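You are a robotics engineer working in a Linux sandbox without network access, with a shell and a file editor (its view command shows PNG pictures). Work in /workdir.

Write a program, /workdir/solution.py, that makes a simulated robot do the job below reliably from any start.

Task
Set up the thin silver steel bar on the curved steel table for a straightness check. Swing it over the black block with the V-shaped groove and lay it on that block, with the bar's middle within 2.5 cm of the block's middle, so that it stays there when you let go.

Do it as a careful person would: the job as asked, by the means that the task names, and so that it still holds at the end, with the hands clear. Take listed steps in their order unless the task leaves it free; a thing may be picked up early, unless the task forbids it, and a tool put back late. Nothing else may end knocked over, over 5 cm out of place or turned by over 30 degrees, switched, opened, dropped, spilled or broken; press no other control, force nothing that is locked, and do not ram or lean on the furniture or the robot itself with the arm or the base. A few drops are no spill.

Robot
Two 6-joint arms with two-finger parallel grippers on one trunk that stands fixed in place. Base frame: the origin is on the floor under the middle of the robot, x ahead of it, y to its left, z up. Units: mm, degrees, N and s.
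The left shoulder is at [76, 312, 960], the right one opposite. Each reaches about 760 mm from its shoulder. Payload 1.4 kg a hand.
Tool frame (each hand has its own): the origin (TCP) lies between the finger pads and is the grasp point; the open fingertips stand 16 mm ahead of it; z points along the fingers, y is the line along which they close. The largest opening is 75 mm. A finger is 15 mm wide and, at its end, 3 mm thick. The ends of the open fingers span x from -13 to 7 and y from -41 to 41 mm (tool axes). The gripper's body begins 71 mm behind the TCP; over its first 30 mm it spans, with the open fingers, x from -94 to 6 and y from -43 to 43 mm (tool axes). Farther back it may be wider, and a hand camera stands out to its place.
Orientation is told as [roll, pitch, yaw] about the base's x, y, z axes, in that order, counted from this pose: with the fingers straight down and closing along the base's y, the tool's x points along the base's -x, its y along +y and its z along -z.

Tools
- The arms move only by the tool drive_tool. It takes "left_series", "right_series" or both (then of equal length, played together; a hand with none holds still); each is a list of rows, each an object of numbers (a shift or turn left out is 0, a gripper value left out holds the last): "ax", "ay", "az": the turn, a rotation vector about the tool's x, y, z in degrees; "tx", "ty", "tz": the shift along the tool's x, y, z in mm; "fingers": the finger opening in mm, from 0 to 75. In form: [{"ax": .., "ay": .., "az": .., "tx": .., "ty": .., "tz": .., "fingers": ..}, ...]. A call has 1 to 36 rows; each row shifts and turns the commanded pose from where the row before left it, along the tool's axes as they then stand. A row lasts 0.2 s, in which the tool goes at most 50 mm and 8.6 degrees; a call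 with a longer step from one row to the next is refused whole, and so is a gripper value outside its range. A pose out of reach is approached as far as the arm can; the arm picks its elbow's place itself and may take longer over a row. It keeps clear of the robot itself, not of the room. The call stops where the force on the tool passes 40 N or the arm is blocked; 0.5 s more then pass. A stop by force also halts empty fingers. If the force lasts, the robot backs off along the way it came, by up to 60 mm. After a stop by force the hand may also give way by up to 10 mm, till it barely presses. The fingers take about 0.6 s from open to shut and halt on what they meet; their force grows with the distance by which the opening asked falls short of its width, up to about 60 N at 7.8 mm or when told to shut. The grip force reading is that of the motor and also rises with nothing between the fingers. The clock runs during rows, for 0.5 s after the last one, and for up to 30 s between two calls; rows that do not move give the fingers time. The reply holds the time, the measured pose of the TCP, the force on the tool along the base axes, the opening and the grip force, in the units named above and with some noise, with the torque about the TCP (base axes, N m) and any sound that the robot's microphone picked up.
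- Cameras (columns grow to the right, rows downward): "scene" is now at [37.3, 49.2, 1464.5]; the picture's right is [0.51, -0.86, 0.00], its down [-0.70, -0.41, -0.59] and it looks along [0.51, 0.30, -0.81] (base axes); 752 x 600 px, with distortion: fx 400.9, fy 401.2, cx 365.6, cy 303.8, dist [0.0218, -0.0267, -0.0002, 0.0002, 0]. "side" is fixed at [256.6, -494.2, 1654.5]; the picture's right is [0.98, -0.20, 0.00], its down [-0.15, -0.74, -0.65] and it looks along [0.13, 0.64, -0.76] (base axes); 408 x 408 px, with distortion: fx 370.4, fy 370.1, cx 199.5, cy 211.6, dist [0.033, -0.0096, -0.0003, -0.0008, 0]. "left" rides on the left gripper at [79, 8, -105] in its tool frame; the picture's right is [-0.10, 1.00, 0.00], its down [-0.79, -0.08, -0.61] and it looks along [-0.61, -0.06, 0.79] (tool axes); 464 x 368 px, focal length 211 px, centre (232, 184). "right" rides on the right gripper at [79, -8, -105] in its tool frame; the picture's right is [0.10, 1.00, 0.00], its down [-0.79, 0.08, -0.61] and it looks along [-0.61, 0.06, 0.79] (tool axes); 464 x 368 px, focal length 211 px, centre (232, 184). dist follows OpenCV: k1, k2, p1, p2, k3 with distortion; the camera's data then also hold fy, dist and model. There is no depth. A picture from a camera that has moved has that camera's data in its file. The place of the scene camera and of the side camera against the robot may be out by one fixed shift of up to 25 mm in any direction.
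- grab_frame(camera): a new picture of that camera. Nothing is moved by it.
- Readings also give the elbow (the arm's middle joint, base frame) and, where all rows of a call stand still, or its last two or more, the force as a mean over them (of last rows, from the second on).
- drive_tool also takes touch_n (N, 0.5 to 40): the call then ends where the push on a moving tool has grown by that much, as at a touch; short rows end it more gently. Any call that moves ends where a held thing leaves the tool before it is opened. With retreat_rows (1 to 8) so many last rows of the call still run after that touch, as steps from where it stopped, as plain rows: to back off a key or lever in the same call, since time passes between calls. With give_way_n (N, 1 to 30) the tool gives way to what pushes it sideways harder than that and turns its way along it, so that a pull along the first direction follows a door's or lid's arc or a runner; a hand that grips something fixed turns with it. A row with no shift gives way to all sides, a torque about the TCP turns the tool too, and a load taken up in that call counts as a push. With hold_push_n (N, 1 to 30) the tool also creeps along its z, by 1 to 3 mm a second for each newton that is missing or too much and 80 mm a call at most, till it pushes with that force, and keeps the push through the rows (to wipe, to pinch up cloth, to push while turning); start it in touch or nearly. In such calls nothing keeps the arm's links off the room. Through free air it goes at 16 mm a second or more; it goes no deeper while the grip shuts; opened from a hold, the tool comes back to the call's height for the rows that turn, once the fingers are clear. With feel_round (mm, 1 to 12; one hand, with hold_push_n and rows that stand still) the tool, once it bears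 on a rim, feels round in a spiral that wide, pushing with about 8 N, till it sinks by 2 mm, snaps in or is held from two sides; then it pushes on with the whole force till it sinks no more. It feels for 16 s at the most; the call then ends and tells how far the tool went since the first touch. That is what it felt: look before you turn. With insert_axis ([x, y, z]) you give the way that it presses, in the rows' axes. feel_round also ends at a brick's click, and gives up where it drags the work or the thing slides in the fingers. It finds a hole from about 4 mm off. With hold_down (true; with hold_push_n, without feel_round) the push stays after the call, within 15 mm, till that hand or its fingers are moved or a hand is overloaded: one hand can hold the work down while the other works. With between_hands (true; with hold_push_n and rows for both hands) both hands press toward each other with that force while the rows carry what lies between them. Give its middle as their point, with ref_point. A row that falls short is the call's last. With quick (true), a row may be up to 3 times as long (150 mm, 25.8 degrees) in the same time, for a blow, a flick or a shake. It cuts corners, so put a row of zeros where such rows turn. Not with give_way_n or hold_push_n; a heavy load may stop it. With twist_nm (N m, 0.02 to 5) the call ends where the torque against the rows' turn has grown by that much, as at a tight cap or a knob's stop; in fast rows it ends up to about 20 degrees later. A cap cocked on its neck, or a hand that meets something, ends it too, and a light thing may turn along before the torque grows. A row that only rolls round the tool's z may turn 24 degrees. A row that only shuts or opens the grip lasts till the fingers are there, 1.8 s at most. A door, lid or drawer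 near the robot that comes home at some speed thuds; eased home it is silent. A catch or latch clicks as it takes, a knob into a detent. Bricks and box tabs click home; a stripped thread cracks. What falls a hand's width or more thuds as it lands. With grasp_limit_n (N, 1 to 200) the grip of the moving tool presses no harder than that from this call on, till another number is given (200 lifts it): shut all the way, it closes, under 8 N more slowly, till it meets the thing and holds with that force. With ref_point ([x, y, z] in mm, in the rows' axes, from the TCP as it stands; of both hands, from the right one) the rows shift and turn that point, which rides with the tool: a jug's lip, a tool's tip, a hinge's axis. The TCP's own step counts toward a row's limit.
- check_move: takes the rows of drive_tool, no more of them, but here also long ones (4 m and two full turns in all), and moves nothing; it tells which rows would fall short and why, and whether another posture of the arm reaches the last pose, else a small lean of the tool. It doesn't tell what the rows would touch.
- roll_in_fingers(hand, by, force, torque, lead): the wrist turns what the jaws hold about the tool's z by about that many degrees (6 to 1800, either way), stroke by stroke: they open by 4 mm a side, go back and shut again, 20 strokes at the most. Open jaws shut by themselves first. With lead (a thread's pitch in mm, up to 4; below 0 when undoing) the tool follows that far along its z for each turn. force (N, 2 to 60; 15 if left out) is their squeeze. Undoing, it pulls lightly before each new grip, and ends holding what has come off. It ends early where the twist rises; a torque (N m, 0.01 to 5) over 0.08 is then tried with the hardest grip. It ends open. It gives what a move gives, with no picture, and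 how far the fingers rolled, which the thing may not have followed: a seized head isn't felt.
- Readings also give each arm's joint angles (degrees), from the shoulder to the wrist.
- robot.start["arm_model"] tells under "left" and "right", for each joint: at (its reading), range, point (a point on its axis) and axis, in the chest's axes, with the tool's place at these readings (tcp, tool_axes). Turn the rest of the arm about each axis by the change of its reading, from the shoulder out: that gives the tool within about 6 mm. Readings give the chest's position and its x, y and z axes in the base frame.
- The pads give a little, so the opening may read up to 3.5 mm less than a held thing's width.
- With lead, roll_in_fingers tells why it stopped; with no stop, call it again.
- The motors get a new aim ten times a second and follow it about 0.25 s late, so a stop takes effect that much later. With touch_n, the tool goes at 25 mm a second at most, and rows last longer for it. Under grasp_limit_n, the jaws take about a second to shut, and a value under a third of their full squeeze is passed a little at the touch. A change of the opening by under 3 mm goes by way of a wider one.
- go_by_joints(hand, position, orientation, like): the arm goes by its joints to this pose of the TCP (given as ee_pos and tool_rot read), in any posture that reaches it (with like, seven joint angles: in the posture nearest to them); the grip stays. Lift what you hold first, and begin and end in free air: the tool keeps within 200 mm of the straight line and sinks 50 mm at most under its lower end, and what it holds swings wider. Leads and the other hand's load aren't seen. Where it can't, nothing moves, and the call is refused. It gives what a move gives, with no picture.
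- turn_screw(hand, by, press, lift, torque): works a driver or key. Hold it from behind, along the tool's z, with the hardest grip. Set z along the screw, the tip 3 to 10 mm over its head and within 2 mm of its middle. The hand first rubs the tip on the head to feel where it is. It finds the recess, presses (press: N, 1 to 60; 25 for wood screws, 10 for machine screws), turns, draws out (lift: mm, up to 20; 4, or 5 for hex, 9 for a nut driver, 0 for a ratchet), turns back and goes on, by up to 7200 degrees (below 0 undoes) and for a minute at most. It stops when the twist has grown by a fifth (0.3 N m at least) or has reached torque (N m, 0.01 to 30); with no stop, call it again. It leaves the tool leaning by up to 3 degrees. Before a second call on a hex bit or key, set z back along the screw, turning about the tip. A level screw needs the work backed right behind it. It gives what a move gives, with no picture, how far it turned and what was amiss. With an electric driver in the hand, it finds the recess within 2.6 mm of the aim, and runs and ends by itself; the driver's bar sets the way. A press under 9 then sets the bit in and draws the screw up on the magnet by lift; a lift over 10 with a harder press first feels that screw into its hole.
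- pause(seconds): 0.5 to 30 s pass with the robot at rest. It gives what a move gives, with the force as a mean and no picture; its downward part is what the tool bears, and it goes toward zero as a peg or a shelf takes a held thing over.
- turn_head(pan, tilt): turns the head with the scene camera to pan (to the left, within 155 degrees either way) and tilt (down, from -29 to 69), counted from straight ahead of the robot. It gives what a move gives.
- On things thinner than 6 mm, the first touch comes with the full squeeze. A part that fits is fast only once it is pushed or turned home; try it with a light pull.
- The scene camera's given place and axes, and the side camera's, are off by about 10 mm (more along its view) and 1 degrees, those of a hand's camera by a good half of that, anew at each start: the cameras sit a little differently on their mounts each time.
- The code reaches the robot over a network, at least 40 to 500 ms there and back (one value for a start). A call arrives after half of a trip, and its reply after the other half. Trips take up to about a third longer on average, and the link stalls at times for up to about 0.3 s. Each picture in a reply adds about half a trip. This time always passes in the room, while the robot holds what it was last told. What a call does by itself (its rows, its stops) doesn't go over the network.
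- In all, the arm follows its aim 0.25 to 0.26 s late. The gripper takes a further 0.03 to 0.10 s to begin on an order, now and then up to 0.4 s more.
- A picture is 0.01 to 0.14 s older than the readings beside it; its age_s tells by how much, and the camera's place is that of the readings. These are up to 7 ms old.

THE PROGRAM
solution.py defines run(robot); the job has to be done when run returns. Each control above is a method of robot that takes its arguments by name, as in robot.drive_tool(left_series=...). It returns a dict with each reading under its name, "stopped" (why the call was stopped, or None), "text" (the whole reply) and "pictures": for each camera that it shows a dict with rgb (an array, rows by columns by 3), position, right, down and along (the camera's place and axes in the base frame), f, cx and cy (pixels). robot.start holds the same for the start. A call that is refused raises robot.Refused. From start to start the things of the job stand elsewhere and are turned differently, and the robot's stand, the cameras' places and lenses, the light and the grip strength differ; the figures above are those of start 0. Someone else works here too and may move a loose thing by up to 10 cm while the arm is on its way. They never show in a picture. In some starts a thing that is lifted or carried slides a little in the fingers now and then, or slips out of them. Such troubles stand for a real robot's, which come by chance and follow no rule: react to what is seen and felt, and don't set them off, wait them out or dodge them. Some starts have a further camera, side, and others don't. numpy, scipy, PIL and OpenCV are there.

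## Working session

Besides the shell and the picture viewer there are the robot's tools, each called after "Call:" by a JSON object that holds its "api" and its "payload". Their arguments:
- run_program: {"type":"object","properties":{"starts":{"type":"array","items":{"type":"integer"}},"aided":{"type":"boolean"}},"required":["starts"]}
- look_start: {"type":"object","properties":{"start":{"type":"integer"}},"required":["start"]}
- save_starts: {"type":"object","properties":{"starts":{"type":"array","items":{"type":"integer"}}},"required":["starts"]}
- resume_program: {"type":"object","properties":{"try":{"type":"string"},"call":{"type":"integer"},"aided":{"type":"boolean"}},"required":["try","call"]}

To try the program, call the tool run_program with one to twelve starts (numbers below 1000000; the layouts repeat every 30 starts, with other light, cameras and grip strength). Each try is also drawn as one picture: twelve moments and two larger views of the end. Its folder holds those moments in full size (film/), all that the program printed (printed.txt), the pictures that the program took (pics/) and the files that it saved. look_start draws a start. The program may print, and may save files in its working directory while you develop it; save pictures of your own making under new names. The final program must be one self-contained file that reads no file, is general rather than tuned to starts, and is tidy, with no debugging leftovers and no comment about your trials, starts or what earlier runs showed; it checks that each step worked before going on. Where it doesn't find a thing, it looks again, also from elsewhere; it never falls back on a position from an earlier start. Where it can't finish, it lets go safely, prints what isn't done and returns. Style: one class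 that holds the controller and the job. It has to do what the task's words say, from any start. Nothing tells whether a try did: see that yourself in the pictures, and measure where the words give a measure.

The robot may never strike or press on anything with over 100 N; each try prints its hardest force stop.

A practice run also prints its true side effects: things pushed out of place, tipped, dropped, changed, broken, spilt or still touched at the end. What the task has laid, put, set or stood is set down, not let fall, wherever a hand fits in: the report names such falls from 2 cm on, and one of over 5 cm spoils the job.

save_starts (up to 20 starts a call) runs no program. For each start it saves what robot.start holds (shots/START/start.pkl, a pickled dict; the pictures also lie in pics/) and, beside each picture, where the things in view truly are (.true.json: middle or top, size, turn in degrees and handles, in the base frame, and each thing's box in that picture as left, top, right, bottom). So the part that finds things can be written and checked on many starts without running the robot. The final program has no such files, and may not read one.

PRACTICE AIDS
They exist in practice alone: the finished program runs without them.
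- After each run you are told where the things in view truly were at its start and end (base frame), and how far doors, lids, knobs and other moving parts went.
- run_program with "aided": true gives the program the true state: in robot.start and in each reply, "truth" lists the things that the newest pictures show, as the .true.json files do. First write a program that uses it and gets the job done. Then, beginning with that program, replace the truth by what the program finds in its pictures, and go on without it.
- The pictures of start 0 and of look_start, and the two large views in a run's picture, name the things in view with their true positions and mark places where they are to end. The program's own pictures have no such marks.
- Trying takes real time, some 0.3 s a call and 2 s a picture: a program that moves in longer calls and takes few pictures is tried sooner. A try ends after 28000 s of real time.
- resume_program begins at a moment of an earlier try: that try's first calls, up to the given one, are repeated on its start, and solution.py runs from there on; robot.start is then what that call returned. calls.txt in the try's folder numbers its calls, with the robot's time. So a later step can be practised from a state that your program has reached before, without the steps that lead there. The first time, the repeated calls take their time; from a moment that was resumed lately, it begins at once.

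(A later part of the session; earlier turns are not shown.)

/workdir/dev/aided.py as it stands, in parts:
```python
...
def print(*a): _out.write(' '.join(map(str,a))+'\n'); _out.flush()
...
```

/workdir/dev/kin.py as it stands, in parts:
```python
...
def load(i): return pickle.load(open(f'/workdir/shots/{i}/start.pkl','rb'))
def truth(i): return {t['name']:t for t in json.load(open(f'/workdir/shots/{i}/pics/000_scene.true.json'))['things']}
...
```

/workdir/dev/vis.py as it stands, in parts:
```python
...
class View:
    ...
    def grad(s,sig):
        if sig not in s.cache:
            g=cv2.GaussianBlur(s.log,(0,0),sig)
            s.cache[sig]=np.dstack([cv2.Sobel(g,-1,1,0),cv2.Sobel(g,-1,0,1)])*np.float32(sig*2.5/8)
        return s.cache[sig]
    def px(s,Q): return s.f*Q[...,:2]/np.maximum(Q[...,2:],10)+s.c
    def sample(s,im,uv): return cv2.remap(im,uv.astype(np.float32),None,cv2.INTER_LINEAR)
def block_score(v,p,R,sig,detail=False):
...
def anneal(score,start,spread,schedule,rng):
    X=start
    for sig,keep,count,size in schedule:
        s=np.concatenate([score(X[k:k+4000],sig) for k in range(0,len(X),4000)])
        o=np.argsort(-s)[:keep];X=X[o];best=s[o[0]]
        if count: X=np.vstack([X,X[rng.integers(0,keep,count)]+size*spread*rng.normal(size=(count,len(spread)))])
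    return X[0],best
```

View /workdir/dev/v.png

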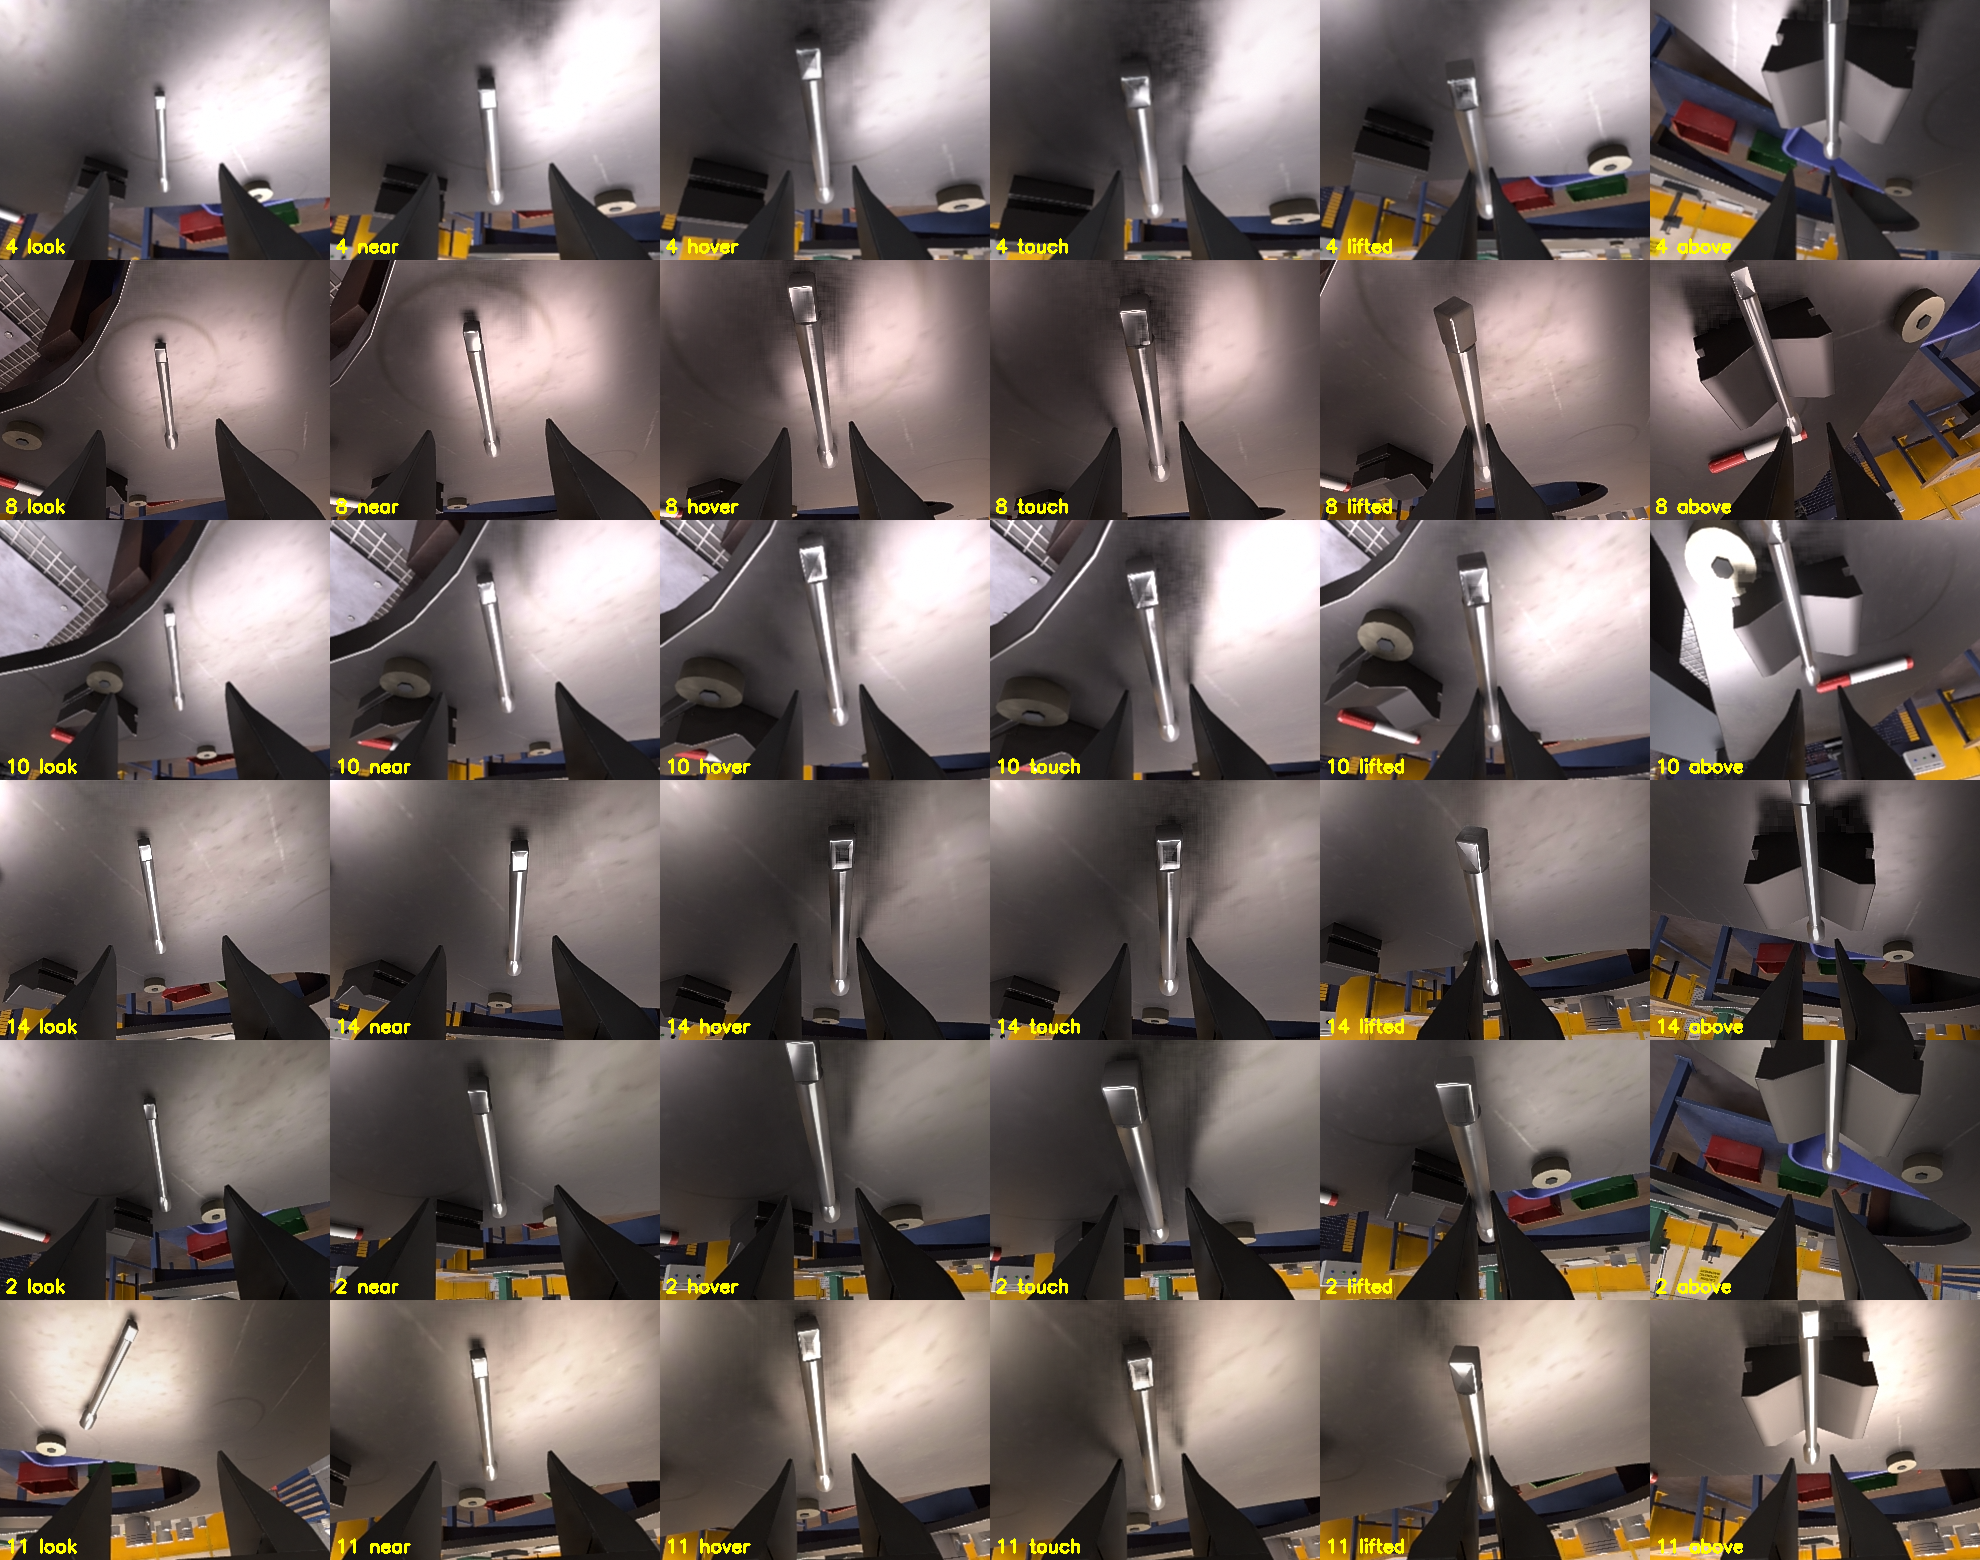

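```bash
cd /workdir && cat > dev/barv.py <<'E'
import numpy as np, cv2
from vis import *
def unit(v): return v/np.linalg.norm(v,axis=-1,keepdims=True)
ALONG=np.r_[-92,-84,np.linspace(-72,72,25),84,92].astype(np.float32)
RAD=np.interp(ALONG,[-62,-60,46,54],[5.3,5.8,5.8,9]).astype(np.float32)
INSIDE=np.abs(ALONG)<75
def bar_score(v,p,d,sig,detail=False):
    p=p.astype(np.float32);d=d.astype(np.float32)
    n=unit(np.cross(p,d));m=np.cross(n,d);m*=-np.sign((m*p).sum(1,keepdims=True))
    nn=unit(n[:,:2])[:,None]
    axis=p[:,None]+ALONG[:,None]*d[:,None]
    def at(across,toward,extra=0): return v.px(axis+(RAD*across+extra)[:,None]*n[:,None]+(RAD*toward)[:,None]*m[:,None])
    G=v.grad(sig);L=v.blur(sig*.6)
    def edge(uv,normal):
        g=v.sample(G,uv);mag=np.linalg.norm(g,axis=-1)+1e-6
        return ((g*normal).sum(-1)/mag)**4*mag/(mag+.08)
    outline=(edge(at(1,0),nn)+edge(at(-1,0),nn))/2
    halo=(edge(at(1,0,7),nn)+edge(at(-1,0,-7),nn))/2
    core=np.max([v.sample(L,at(a,.9)) for a in(-.3,0,.3)],0)
    fl=np.maximum(v.sample(L,at(.8,.5)),v.sample(L,at(-.8,.5)))
    c=core-fl;streak=c/(np.abs(c)+.15)
    per=.5*outline+.5*streak
    ends=0
    for s,r in((-75,5.),(75,9.)):
        uv=v.px((p+s*d+r*.9*m)[:,None]+np.float32([-.45*r,0,.45*r])[:,None]*n[:,None])
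        ends=ends+edge(uv,nn[...,::-1]*np.float32([1,-1])).mean(1)/2
    sc=per[:,INSIDE].mean(1)-.3*halo[:,INSIDE].mean(1)-.25*np.maximum(per[:,~INSIDE],0).mean(1)+.15*ends
    if detail: return sc,dict(outline=outline[0,INSIDE].mean(),halo=halo[0,INSIDE].mean(),streak=streak[0,INSIDE].mean(),beyond=np.maximum(per[0,~INSIDE],0).mean(),ends=ends[0]),np.vstack([at(1,0)[0,INSIDE],at(-1,0)[0,INSIDE]])
    return sc
def blur(s,sig):
    if ('b',sig) not in s.cache: s.cache['b',sig]=cv2.GaussianBlur(s.log,(0,0),sig)
    return s.cache['b',sig]
View.blur=blur
def seeds(v,z,centre,reach,count,rng):
    best=None
    for sig in (1.2,2.5):
        g=v.blur(sig);xx,yy,xy=[cv2.Sobel(g,-1,*o)*sig**2/4 for o in((2,0),(0,2),(1,1))]
        r=np.hypot((xx-yy)/2,xy);lam=(xx+yy)/2-r
        s=np.minimum(-lam,2*r);a=.5*np.arctan2(2*xy,xx-yy)
        best=(s,a) if best is None else (np.maximum(s,best[0]),np.where(s>best[0],a,best[1]))
    ys,xs=np.nonzero(best[0]>.03);a=best[1][ys,xs];w=np.minimum(best[0][ys,xs],.15)**2
    def ground(x,y):
        r=np.c_[(x-v.c[0])/v.f,(y-v.c[1])/v.f,np.ones(len(x))]@v.R.T
        return v.p+r*((z-v.p[2])/np.minimum(r[:,2],-1e-3))[:,None]
    P=ground(xs,ys);D=unit(ground(xs+np.cos(a),ys+np.sin(a))-P+1e-9)
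    w=w*(np.abs(P-centre)[:,:2]<reach).all(1)
    k=rng.choice(len(w),count,p=w/w.sum())
    D=D[k]*rng.choice([-1,1],(count,1))
    return P[k]+D*rng.uniform(-65,65,(count,1)),D
E
cat > dev/t_scene.py <<'E'
import sys,time,glob; sys.path.insert(0,'/workdir/dev')
from kin import *
from barv import *
rng=np.random.default_rng(0)
for i in range(20):
  for cam in ('scene','side'):
    s=load(i)
    if cam not in s['pictures']: continue
    T=truth(i);v=View(s['pictures'][cam]);t=time.time()
    P,D=seeds(v,953,np.array([520,200,953]),np.array([300,500]),20000,rng)
    X=np.c_[P,np.degrees(np.arctan2(D[:,1],D[:,0]))]
    def pose(X): a=np.radians(X[:,3]);return (X[:,:3]-v.p)@v.R,np.c_[np.cos(a),np.sin(a),0*a]@v.R
    f=lambda X,sig:bar_score(v,*pose(X),sig)
    sch=[(1.2,300,4000,1),(1,100,2000,.6),(.8,30,1000,.3),(.8,1,0,0)];sp=np.array([2,2,0,2.])
    x,sc=anneal(f,X,sp,sch,rng);b=T['extension bar']
    x2,sc2=anneal(f,X[np.linalg.norm(X[:,:2]-b['centre'][:2],axis=1)>110],sp,sch,rng)
    det=bar_score(v,*pose(x[None]),.8,True)[1]
    print(i,cam,f'{sc:.2f}',np.round(x[:2]-b['centre'][:2]),round((x[3]-b['yaw'])%360-180),'other',f'{sc2:.2f}',np.round(x2),{k:round(float(y),2) for k,y in det.items()},f'{time.time()-t:.1f}')
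E
python dev/t_scene.py
```

```text
0 scene 0.68 [ 201. -246.] -149 other 0.68 [766.  76. 953. 181.] {'outline': 0.7, 'halo': 0.09, 'streak': 0.59, 'beyond': 0.0, 'ends': 0.38} 2.3
0 side 0.86 [10. -0.] 3 other 0.69 [806.   1. 953.  -3.] {'outline': 0.87, 'halo': 0.14, 'streak': 0.82, 'beyond': 0.03, 'ends': 0.43} 2.3
1 scene 0.66 [ 8. -6.] 1 other 0.66 [ 759.   78.  953. -178.] {'outline': 0.67, 'halo': 0.39, 'streak': 0.72, 'beyond': 0.0, 'ends': 0.56} 2.3
1 side 0.71 [341. -51.] 31 other 0.71 [817. 120. 953.   1.] {'outline': 0.79, 'halo': 0.24, 'streak': 0.73, 'beyond': 0.01, 'ends': 0.16} 2.2
2 scene 0.75 [-14.  -1.] 0 other 0.69 [ 696.   76.  953. -179.] {'outline': 0.72, 'halo': 0.38, 'streak': 0.82, 'beyond': 0.01, 'ends': 0.61} 2.1
2 side 0.74 [ -6. -17.] 0 other 0.68 [756. 146. 953.  -1.] {'outline': 0.6, 'halo': 0.1, 'streak': 0.79, 'beyond': 0.03, 'ends': 0.56} 2.1
3 scene 0.73 [12. -5.] -1 other 0.63 [ 755.   69.  953. -179.] {'outline': 0.73, 'halo': 0.38, 'streak': 0.81, 'beyond': 0.01, 'ends': 0.54} 2.2
3 side 0.67 [ 202. -173.] -151 other 0.68 [817. 142. 953.   0.] {'outline': 0.81, 'halo': 0.28, 'streak': 0.72, 'beyond': 0.03, 'ends': 0.0} 2.1
4 scene 0.66 [199. -98.] -150 other 0.66 [728.  86. 953. 180.] {'outline': 0.77, 'halo': 0.3, 'streak': 0.63, 'beyond': 0.0, 'ends': 0.33} 2.1
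4 side 0.73 [9. 7.] 0 other 0.49 [ 451. -188.  953.    0.] {'outline': 0.65, 'halo': 0.28, 'streak': 0.77, 'beyond': 0.02, 'ends': 0.74} 1.9
5 scene 0.73 [ 168. -198.] 31 other 0.73 [772.  81. 953.   1.] {'outline': 0.76, 'halo': 0.06, 'streak': 0.64, 'beyond': 0.0, 'ends': 0.3} 2.0
5 side 0.53 [-151. -320.] 32 other 0.53 [454. -43. 953.   2.] {'outline': 0.71, 'halo': 0.49, 'streak': 0.58, 'beyond': 0.01, 'ends': 0.2} 1.8
6 scene 0.65 [ 115. -139.] -149 other 0.65 [ 683.   76.  953. -179.] {'outline': 0.76, 'halo': 0.2, 'streak': 0.57, 'beyond': 0.0, 'ends': 0.34} 2.1
6 side 0.67 [185. -85.] 30 other 0.67 [753. 130. 953.  -0.] {'outline': 0.71, 'halo': 0.16, 'streak': 0.65, 'beyond': 0.01, 'ends': 0.29} 2.0
7 scene 0.74 [ 280. -122.] 30 other 0.74 [ 701.   79.  953. -180.] {'outline': 0.76, 'halo': 0.1, 'streak': 0.69, 'beyond': 0.01, 'ends': 0.29} 2.0
7 side 0.76 [-4.  3.] 0 other 0.68 [758. 132. 953. 180.] {'outline': 0.71, 'halo': 0.18, 'streak': 0.79, 'beyond': 0.0, 'ends': 0.48} 1.9
8 scene 0.78 [-3. -2.] -177 other 0.73 [ 693.   74.  953. -180.] {'outline': 0.79, 'halo': 0.27, 'streak': 0.82, 'beyond': 0.02, 'ends': 0.38} 2.1
8 side 0.79 [-7.  2.] 0 other 0.50 [722. 244. 953.  66.] {'outline': 0.8, 'halo': 0.35, 'streak': 0.77, 'beyond': 0.0, 'ends': 0.7} 1.9
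9 scene 0.68 [ 160. -249.] -149 other 0.68 [ 703.   87.  953. -178.] {'outline': 0.72, 'halo': 0.11, 'streak': 0.57, 'beyond': 0.0, 'ends': 0.47} 1.9
9 side 0.85 [-22.  20.] 3 other 0.60 [664.  13. 953.   1.] {'outline': 0.86, 'halo': 0.13, 'streak': 0.78, 'beyond': 0.02, 'ends': 0.46} 2.0
10 scene 0.75 [ 288. -259.] -149 other 0.75 [ 705.   96.  953. -179.] {'outline': 0.77, 'halo': 0.11, 'streak': 0.69, 'beyond': 0.0, 'ends': 0.35} 1.9
10 side 0.79 [-11.  -6.] 1 other 0.42 [462.  89. 953.  -1.] {'outline': 0.8, 'halo': 0.33, 'streak': 0.78, 'beyond': 0.0, 'ends': 0.64} 1.8
11 scene 0.75 [ 163. -291.] 30 other 0.75 [729.  71. 953.   0.] {'outline': 0.74, 'halo': 0.13, 'streak': 0.72, 'beyond': 0.0, 'ends': 0.4} 2.2
11 side 0.75 [23. -2.] 0 other 0.42 [638.  10. 953.  66.] {'outline': 0.71, 'halo': 0.32, 'streak': 0.77, 'beyond': 0.0, 'ends': 0.7} 2.0
12 scene 0.72 [22. 58.] 1 other 0.61 [722. 127. 953.   0.] {'outline': 0.78, 'halo': 0.36, 'streak': 0.8, 'beyond': 0.0, 'ends': 0.27} 2.0
12 side 0.76 [ 1. 11.] -1 other 0.72 [748. 166. 953. 179.] {'outline': 0.69, 'halo': 0.12, 'streak': 0.78, 'beyond': 0.04, 'ends': 0.48} 1.8
13 scene 0.73 [60. 23.] 2 other 0.72 [754.  96. 953. 180.] {'outline': 0.8, 'halo': 0.32, 'streak': 0.81, 'beyond': 0.13, 'ends': 0.36} 1.9
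13 side 0.67 [5. 7.] 0 other 0.47 [476.  90. 953.   0.] {'outline': 0.78, 'halo': 0.26, 'streak': 0.52, 'beyond': 0.02, 'ends': 0.74} 1.8
14 scene 0.75 [ 16. -32.] -177 other 0.72 [761.  61. 953. 180.] {'outline': 0.76, 'halo': 0.31, 'streak': 0.83, 'beyond': 0.03, 'ends': 0.35} 1.9
14 side 0.87 [10. 11.] 2 other 0.66 [ 732.   -5.  953. -177.] {'outline': 0.88, 'halo': 0.12, 'streak': 0.79, 'beyond': 0.03, 'ends': 0.51} 2.0
15 scene 0.72 [ 181. -177.] -149 other 0.72 [ 713.   75.  953. -179.] {'outline': 0.77, 'halo': 0.12, 'streak': 0.65, 'beyond': 0.0, 'ends': 0.32} 2.0
15 side 0.85 [16.  2.] 2 other 0.66 [703.  14. 953. 183.] {'outline': 0.87, 'halo': 0.27, 'streak': 0.85, 'beyond': 0.01, 'ends': 0.49} 1.9
16 scene 0.76 [ 211. -396.] 31 other 0.76 [728.  83. 953.   1.] {'outline': 0.78, 'halo': 0.1, 'streak': 0.73, 'beyond': 0.0, 'ends': 0.26} 2.1
16 side 0.73 [-8.  1.] 1 other 0.59 [ 752.  116.  953. -181.] {'outline': 0.61, 'halo': 0.16, 'streak': 0.77, 'beyond': 0.01, 'ends': 0.58} 2.0
17 scene 0.74 [20. -1.] 2 other 0.72 [ 720.   76.  953. -180.] {'outline': 0.8, 'halo': 0.35, 'streak': 0.84, 'beyond': 0.03, 'ends': 0.23} 1.9
17 side 0.86 [-5. -8.] 2 other 0.61 [682.   3. 953.  -0.] {'outline': 0.86, 'halo': 0.22, 'streak': 0.84, 'beyond': 0.04, 'ends': 0.6} 1.9
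18 scene 0.71 [ 285. -198.] -149 other 0.71 [ 717.   86.  953. -179.] {'outline': 0.76, 'halo': 0.12, 'streak': 0.61, 'beyond': 0.0, 'ends': 0.41} 1.9
18 side 0.59 [-11.  -3.] -1 other 0.42 [ 469. -123.  953.   -1.] {'outline': 0.55, 'halo': 0.32, 'streak': 0.65, 'beyond': 0.0, 'ends': 0.59} 1.8
19 scene 0.74 [-10.  24.] 1 other 0.72 [ 715.   97.  953. -178.] {'outline': 0.8, 'halo': 0.37, 'streak': 0.83, 'beyond': 0.03, 'ends': 0.31} 2.0
19 side 0.65 [-16.   8.] 176 other 0.43 [ 312. -218.  953.  179.] {'outline': 0.5, 'halo': 0.24, 'streak': 0.76, 'beyond': 0.01, 'ends': 0.65} 1.9
```

```bash
cd /workdir && cat > dev/zoom.py <<'E'
import sys,time,glob; sys.path.insert(0,'/workdir/dev')
from kin import *
from barv import *
t=[]
def strip(v,p,d,k=4):
    p=(p-v.p)@v.R;d=d@v.R;n=unit(np.cross(p,d))
    s,u=np.meshgrid(np.arange(-110,110,1/k),np.arange(-28,28,1/k))
    return cv2.remap(v.rgb,v.px(p+s[...,None]*d+u[...,None]*n).astype(np.float32),None,cv2.INTER_CUBIC)[:,:,::-1]
if __name__=='__main__':
  for i in (1,8,12,13,14,17):
    s=load(i);b=truth(i)['extension bar'];a=np.radians(b['yaw']+180)
    row=[strip(View(s['pictures'][c]),np.array(b['centre']),np.array([np.cos(a),np.sin(a),0])) for c in('scene','side')]
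    t.append(np.hstack(row))
  cv2.imwrite('dev/v.png',np.vstack(t))
E
python dev/zoom.py
```

```text
(no output)
```

View /workdir/dev/v.png

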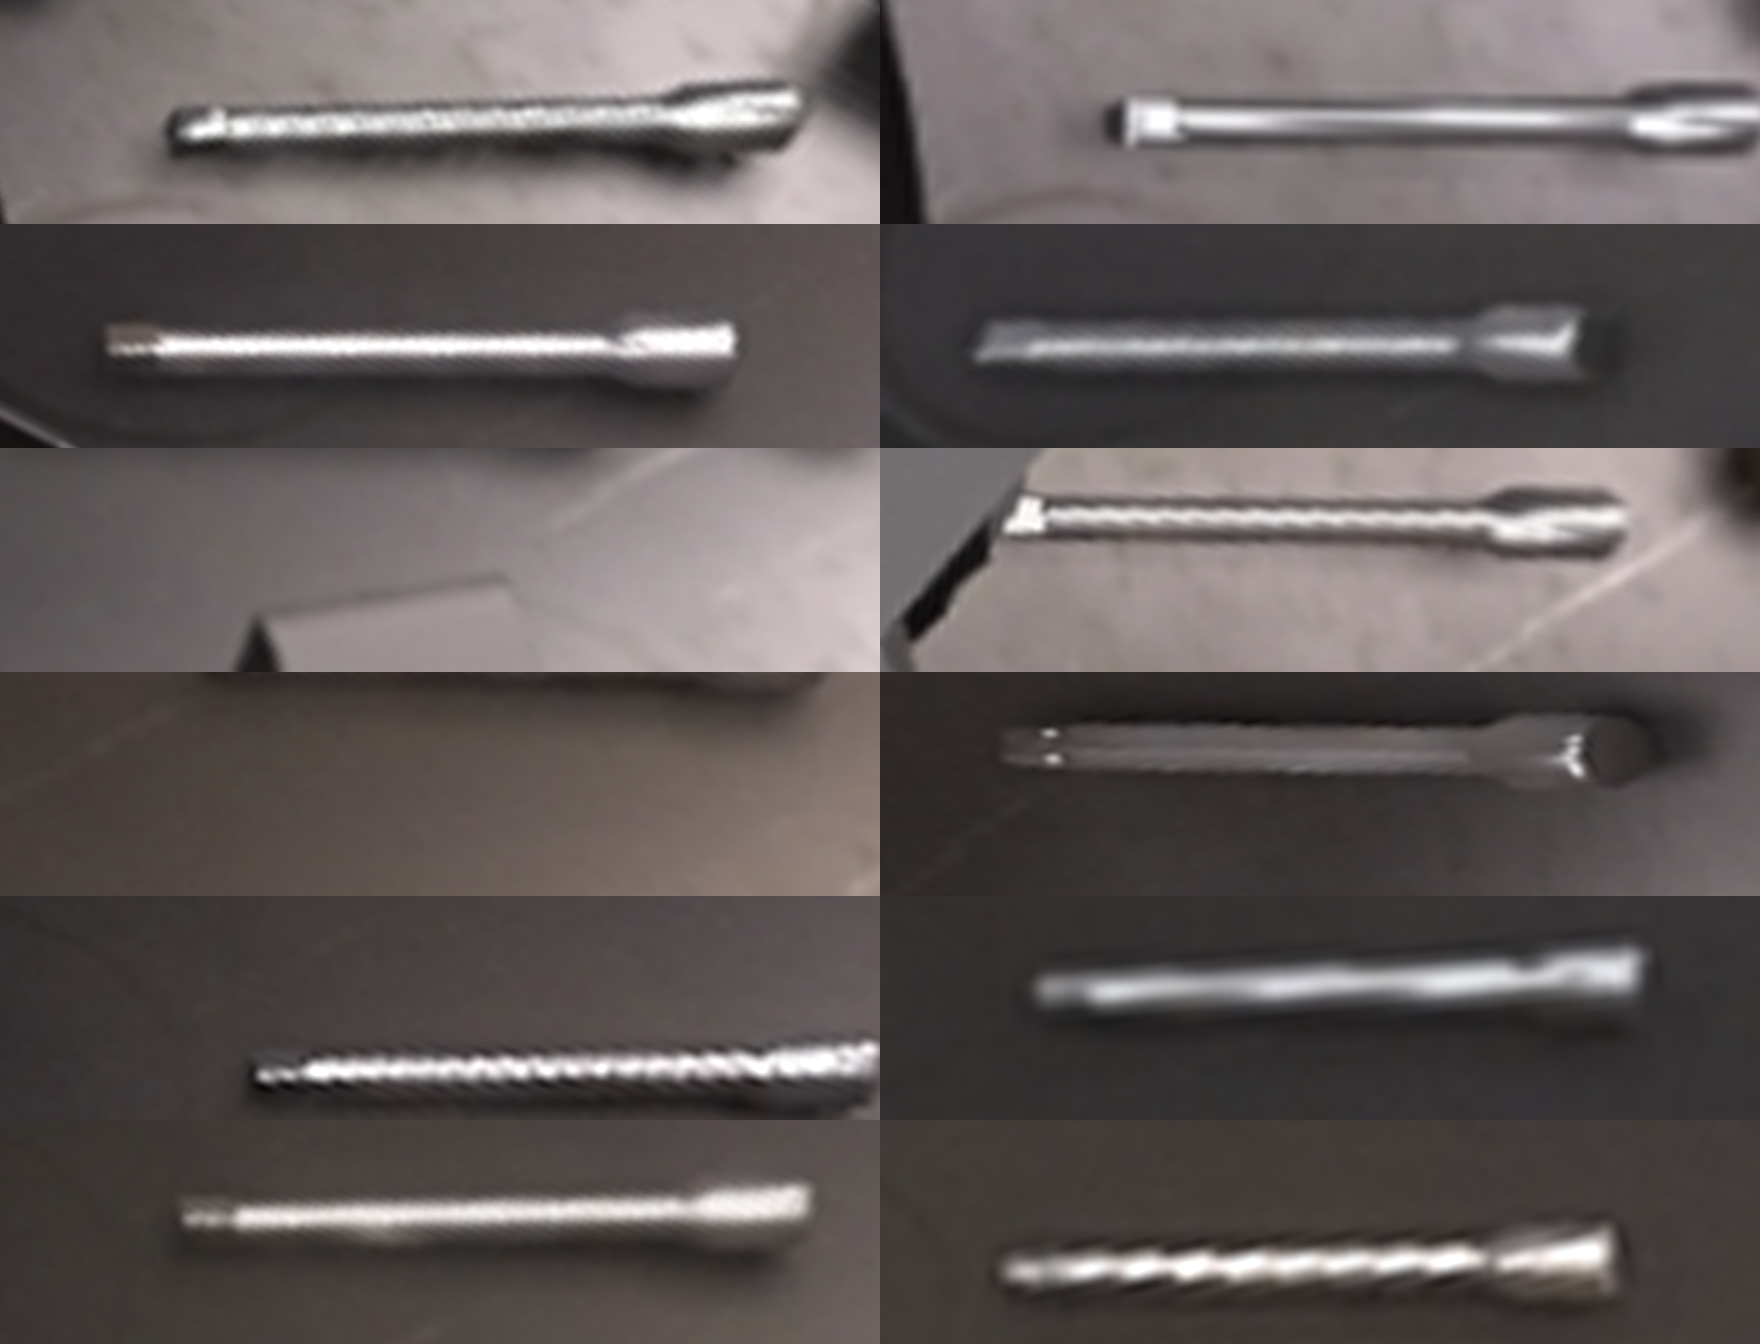

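```bash
cd /workdir && cat > dev/barv.py <<'E'
import numpy as np, cv2
from vis import *
def unit(v): return v/np.linalg.norm(v,axis=-1,keepdims=True)
ALONG=np.r_[-92,-84,np.linspace(-72,72,25),84,92].astype(np.float32)
RAD=np.interp(ALONG,[-62,-60,42,51],[5.3,5.7,5.7,9]).astype(np.float32)
INSIDE=np.abs(ALONG)<75
WEIGHT=np.where(ALONG>48,1.5,1)*INSIDE;WEIGHT=(WEIGHT/WEIGHT.sum()).astype(np.float32)
def bar_score(v,p,d,sig,detail=False):
    p=p.astype(np.float32);d=d.astype(np.float32)
    n=unit(np.cross(p,d));m=np.cross(n,d);m*=-np.sign((m*p).sum(1,keepdims=True))
    nn=unit(n[:,:2])[:,None]
    axis=p[:,None]+ALONG[:,None]*d[:,None]
    def at(across,toward): return v.px(axis+(RAD*across)[:,None]*n[:,None]+(RAD*toward)[:,None]*m[:,None])
    G=v.grad(sig);L=v.blur(sig*.6)
    def edge(uv,normal):
        g=v.sample(G,uv);mag=np.sqrt(g[...,0]**2+g[...,1]**2)+1e-6
        c=(g[...,0]*normal[...,0]+g[...,1]*normal[...,1])/mag;c*=c
        return c*c*mag/(mag+.08)
    outline=(edge(at(1,0),nn)+edge(at(-1,0),nn))/2
    halo=(edge(at(1.5,0)+nn*(1+2*sig),nn)+edge(at(-1.5,0)-nn*(1+2*sig),nn))/2
    core=np.max([v.sample(L,at(a,.9)) for a in(-.3,0,.3)],0)
    fl=np.maximum(v.sample(L,at(.8,.5)),v.sample(L,at(-.8,.5)))
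    c=core-fl;streak=c/(np.abs(c)+.15)
    per=.55*outline+.45*streak
    ends=0
    for s,r in((-75,5.),(75,9.)):
        uv=v.px((p+s*d+r*.9*m)[:,None]+np.float32([-.45*r,0,.45*r])[:,None]*n[:,None])
        ends=ends+edge(uv,nn[...,::-1]*np.float32([1,-1])).mean(1)/2
    tint=v.sample(v.tint(),at(0,1))
    sc=(per-.3*halo-tint)@WEIGHT-.25*np.maximum(per[:,~INSIDE],0).mean(1)+.2*ends
    if detail: return sc,dict(outline=outline[0,INSIDE].mean(),halo=halo[0,INSIDE].mean(),streak=streak[0,INSIDE].mean(),beyond=np.maximum(per[0,~INSIDE],0).mean(),ends=ends[0],tint=tint[0,INSIDE].mean()),np.vstack([at(1,0)[0,INSIDE],at(-1,0)[0,INSIDE]])
    return sc
def blur(s,sig):
    if ('b',sig) not in s.cache: s.cache['b',sig]=cv2.GaussianBlur(s.log,(0,0),sig)
    return s.cache['b',sig]
def tint(s):
    if 't' not in s.cache:
        c=np.log(cv2.GaussianBlur(s.rgb.astype(np.float32),(0,0),1.2)+25)
        s.cache['t']=np.clip((c.max(2)-c.min(2)-.28)*4,0,1)
    return s.cache['t']
View.blur=blur;View.tint=tint
def seeds(v,z,centre,reach,count,rng):
    best=None
    for sig in (1.2,2.5):
        g=v.blur(sig);xx,yy,xy=[cv2.Sobel(g,-1,*o)*sig**2/4 for o in((2,0),(0,2),(1,1))]
        r=np.hypot((xx-yy)/2,xy);lam=(xx+yy)/2-r
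        s=np.minimum(-lam,2*r)*(1-v.tint());a=.5*np.arctan2(2*xy,xx-yy)
        best=(s,a) if best is None else (np.maximum(s,best[0]),np.where(s>best[0],a,best[1]))
    ys,xs=np.nonzero(best[0]>.02);a=best[1][ys,xs];w=np.minimum(best[0][ys,xs],.12)**2
    def ground(x,y,z):
        r=np.c_[(x-v.c[0])/v.f,(y-v.c[1])/v.f,np.ones(len(x))]@v.R.T
        return v.p+r*((z-v.p[2])/np.minimum(r[:,2],-1e-3))[:,None]
    w=w*(np.abs(ground(xs,ys,z[0])-centre)[:,:2]<reach).all(1)
    k=rng.choice(len(w),count,p=w/w.sum());z=z[0]+z[1]*rng.uniform(-1,1,count)
    P=ground(xs[k],ys[k],z);D=unit(ground(xs[k]+np.cos(a[k]),ys[k]+np.sin(a[k]),z)-P+1e-9)*rng.choice([-1,1],(count,1))
    return P+D*rng.uniform(-65,65,(count,1)),D
E
cat > dev/t_scene.py <<'E'
import sys,time,glob; sys.path.insert(0,'/workdir/dev')
from kin import *
from barv import *
rng=np.random.default_rng(0)
for i in range(20):
  for cam in ('scene','side'):
    s=load(i)
    if cam not in s['pictures']: continue
    T=truth(i);v=View(s['pictures'][cam]);t=time.time()
    P,D=seeds(v,(953,20),np.array([520,200,953]),np.array([300,500]),20000,rng)
    X=np.c_[P,np.degrees(np.arctan2(D[:,1],D[:,0]))]
    def pose(X): a=np.radians(X[:,3]);return (X[:,:3]-v.p)@v.R,np.c_[np.cos(a),np.sin(a),0*a]@v.R
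    f=lambda X,sig:bar_score(v,*pose(X),sig)-.02*((X[:,2]-953)/30)**2
    sch=[(1.2,300,4000,1),(1,100,2000,.6),(.8,30,1000,.3),(.8,1,0,0)];sp=np.array([2,2,2,2.])
    x,sc=anneal(f,X,sp,sch,rng);b=T['extension bar']
    x2,sc2=anneal(f,X[np.linalg.norm(X[:,:2]-b['centre'][:2],axis=1)>170],sp,sch,rng)
    det=bar_score(v,*pose(x[None]),.8,True)[1]
    t=time.time()-t
    B=np.c_[rng.uniform([300,-250,960,0],[760,600,1000,180],(60000,4))]
    fb=lambda X,sig:block_score(v,(X[:,:3]-v.p)@v.R,v.R.T@Rotation.from_euler('z',X[:,3],degrees=True).as_matrix(),sig)-.02*((X[:,2]-980)/30)**2
    sch=[(3,300,4000,1),(2,100,2000,.6),(1.3,30,1000,.3),(1,20,1000,.15),(1,1,0,0)];sp=np.array([4,4,4,5.]);t2=time.time()
    y,sb=anneal(fb,B,sp,sch,rng);k=T['vee block'];t2=time.time()-t2
    y2,sb2=anneal(fb,B[np.linalg.norm(B[:,:2]-y[:2],axis=1)>110],sp,sch,rng)
    print(i,cam,f'{sc:.2f}',np.round(x[:3]-b['centre']),round((x[3]-b['yaw'])%360-180),'other',f'{sc2:.2f}',np.round(x2[:2]),'| block',f'{sb:.2f}',np.round(y[:3]-k['centre']-[0,0,11]),round((y[3]-k['yaw'])%180-90),f'{sb2:.2f}',f'{t:.1f} {t2:.1f}')
E
python dev/t_scene.py
```

```text
0 scene 0.69 [  2. -13.  11.] 1 other 0.52 [ 406. -204.] | block 0.64 [  1. -14.  10.] 0 0.36 1.2 2.1
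0 side 0.86 [  4. -20.  14.] 2 other 0.38 [307. 503.] | block 0.54 [10. -3. -6.] -1 0.27 1.1 2.1
1 scene 0.69 [ 2. -8.  8.] 2 other 0.49 [369. 458.] | block 0.65 [13. -5. -4.] 0 0.35 1.3 2.1
1 side 0.71 [ 17. -14.   5.] 0 other 0.54 [234.  74.] | block 0.58 [ 36. -21. -11.] 0 0.30 1.2 2.3
2 scene 0.78 [-20.  -4.   5.] 0 other 0.51 [ 299. -283.] | block 0.66 [-17.  -4.   0.] -1 0.32 1.3 2.2
2 side 0.75 [-14. -11.  15.] 0 other 0.57 [ 462. -225.] | block 0.59 [ -0. -25.  -6.] -1 0.36 1.2 2.2
3 scene 0.74 [17. -2. -6.] -1 other 0.52 [ 325. -195.] | block 0.68 [10. -3. -1.] -1 0.35 1.4 2.1
3 side 0.59 [ 3. 15. 16.] 0 other 0.57 [ 601. -242.] | block 0.71 [12. 11.  3.] 0 0.37 1.2 2.3
4 scene 0.48 [-111. -393.   15.] 31 other 0.49 [ 419. -211.] | block 0.65 [ 32.   8. -11.] 0 0.31 1.2 2.1
4 side 0.76 [11.  7.  5.] 0 other 0.52 [ 532. -232.] | block 0.59 [12.  7.  7.] 1 0.35 1.1 2.2
5 scene 0.62 [ 4. -7.  8.] 2 other 0.54 [ 445. -221.] | block 0.65 [15. -6. -6.] -1 0.32 1.2 2.0
5 side 0.42 [-119. -539.   20.] 87 other 0.43 [ 487. -262.] | block 0.65 [-17. -20.  -8.] -2 0.34 1.1 2.3
6 scene 0.53 [ -5.  -2. -11.] 1 other 0.47 [ 383. -218.] | block 0.64 [  0.  -0. -17.] 0 0.34 1.2 2.1
6 side 0.67 [-10.  -4.  18.] 0 other 0.48 [ 418. -227.] | block 0.67 [  5. -11.   4.] 0 0.37 1.1 2.0
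7 scene 0.68 [-24.  -7.  17.] 1 other 0.58 [ 342. -199.] | block 0.64 [-12.  -4.   3.] 0 0.33 1.2 2.2
7 side 0.78 [-12.   6.  19.] 0 other 0.60 [ 454. -205.] | block 0.66 [ 4. -2. -6.] -1 0.32 1.1 2.1
8 scene 0.79 [-15.  -7.  10.] 0 other 0.47 [ 409. -229.] | block 0.65 [-13.  -9.   5.] -1 0.32 1.2 2.1
8 side 0.85 [-1. -6.  9.] 0 other 0.48 [723. 238.] | block 0.51 [-7.  2. -4.] -1 0.19 1.1 2.1
9 scene 0.69 [-10.  -1.   6.] 0 other 0.45 [327. 426.] | block 0.68 [-2.  4. -2.] 1 0.33 1.2 2.1
9 side 0.85 [-26.  -0.  13.] 2 other 0.43 [243. 669.] | block 0.38 [-22.   2.  11.] -1 0.28 2.1 3.9
10 scene 0.73 [-1.  9. -0.] 0 other 0.62 [722.  97.] | block 0.67 [ 5. 11. -7.] 1 0.34 2.0 3.5
10 side 0.82 [-11.  -6.  -1.] 1 other 0.44 [464.  73.] | block 0.46 [-10. -14.   6.] 0 0.19 1.7 3.4
11 scene 0.76 [ 180. -291.  -13.] 30 other 0.76 [749.  71.] | block 0.70 [ 13. -15.   5.] -1 0.36 2.2 3.3
11 side 0.79 [ 16.   1. -10.] 1 other 0.41 [635.   8.] | block 0.65 [21. -1. -1.] 0 0.26 2.1 3.4
12 scene 0.74 [13. 51.  8.] -176 other 0.47 [323. 527.] | block 0.63 [15. 52. -2.] -1 0.31 2.0 3.5
12 side 0.79 [ 3. 10. -4.] -1 other 0.48 [757. 161.] | block 0.69 [-4. 11. -0.] -1 0.31 1.9 3.4
13 scene 0.74 [34. 16. 18.] 0 other 0.44 [376. 447.] | block 0.66 [31. 14. 10.] -1 0.34 2.0 3.4
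13 side 0.72 [ 2.  8. -3.] 0 other 0.39 [484. 137.] | block 0.65 [2. 6. 1.] 0 0.23 2.0 3.1
14 scene 0.76 [ 21. -28.  -7.] -177 other 0.45 [389. 392.] | block 0.67 [ 15. -25.  -5.] -2 0.35 2.1 3.5
14 side 0.88 [ 3. -8. 11.] 3 other 0.44 [343. 690.] | block 0.53 [10.  6. -3.] -1 0.33 2.2 3.2
15 scene 0.57 [  2. -12.   5.] 1 other 0.44 [ 370. -278.] | block 0.69 [12. -9. -5.] 0 0.30 2.1 3.1
15 side 0.88 [ 10. -12.  13.] 2 other 0.43 [592. -78.] | block 0.49 [14. -5.  2.] 0 0.30 1.8 3.0
16 scene 0.78 [-11.  -1.  22.] 2 other 0.51 [ 439. -247.] | block 0.68 [-6. -4. 12.] 1 0.32 2.2 2.9
16 side 0.77 [-3. -2. 15.] 1 other 0.52 [754. 117.] | block 0.59 [-10.  -4.  -6.] -2 0.37 2.3 2.9
17 scene 0.77 [  0. -11.  15.] 1 other 0.52 [ 327. -303.] | block 0.70 [  4. -11.   7.] -1 0.34 2.2 3.1
17 side 0.88 [ -7. -15.   5.] 2 other 0.43 [ 557. -108.] | block 0.57 [ -8. -10.   0.] 0 0.27 2.1 2.8
18 scene 0.66 [9. 4. 5.] 1 other 0.53 [ 290. -191.] | block 0.66 [ 4. -0.  9.] 1 0.34 2.0 2.5
18 side 0.63 [-32.   3. -23.] 179 other 0.34 [623. 329.] | block 0.65 [-8. -4.  5.] -1 0.27 1.5 3.0
19 scene 0.76 [-14.  12.  12.] -176 other 0.54 [ 297. -185.] | block 0.64 [-13.  12.   7.] 0 0.32 2.0 2.8
19 side 0.68 [-17.   7.  -7.] 177 other 0.46 [ 307. -227.] | block 0.68 [-15.   8.   5.] -1 0.26 1.4 3.5
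```

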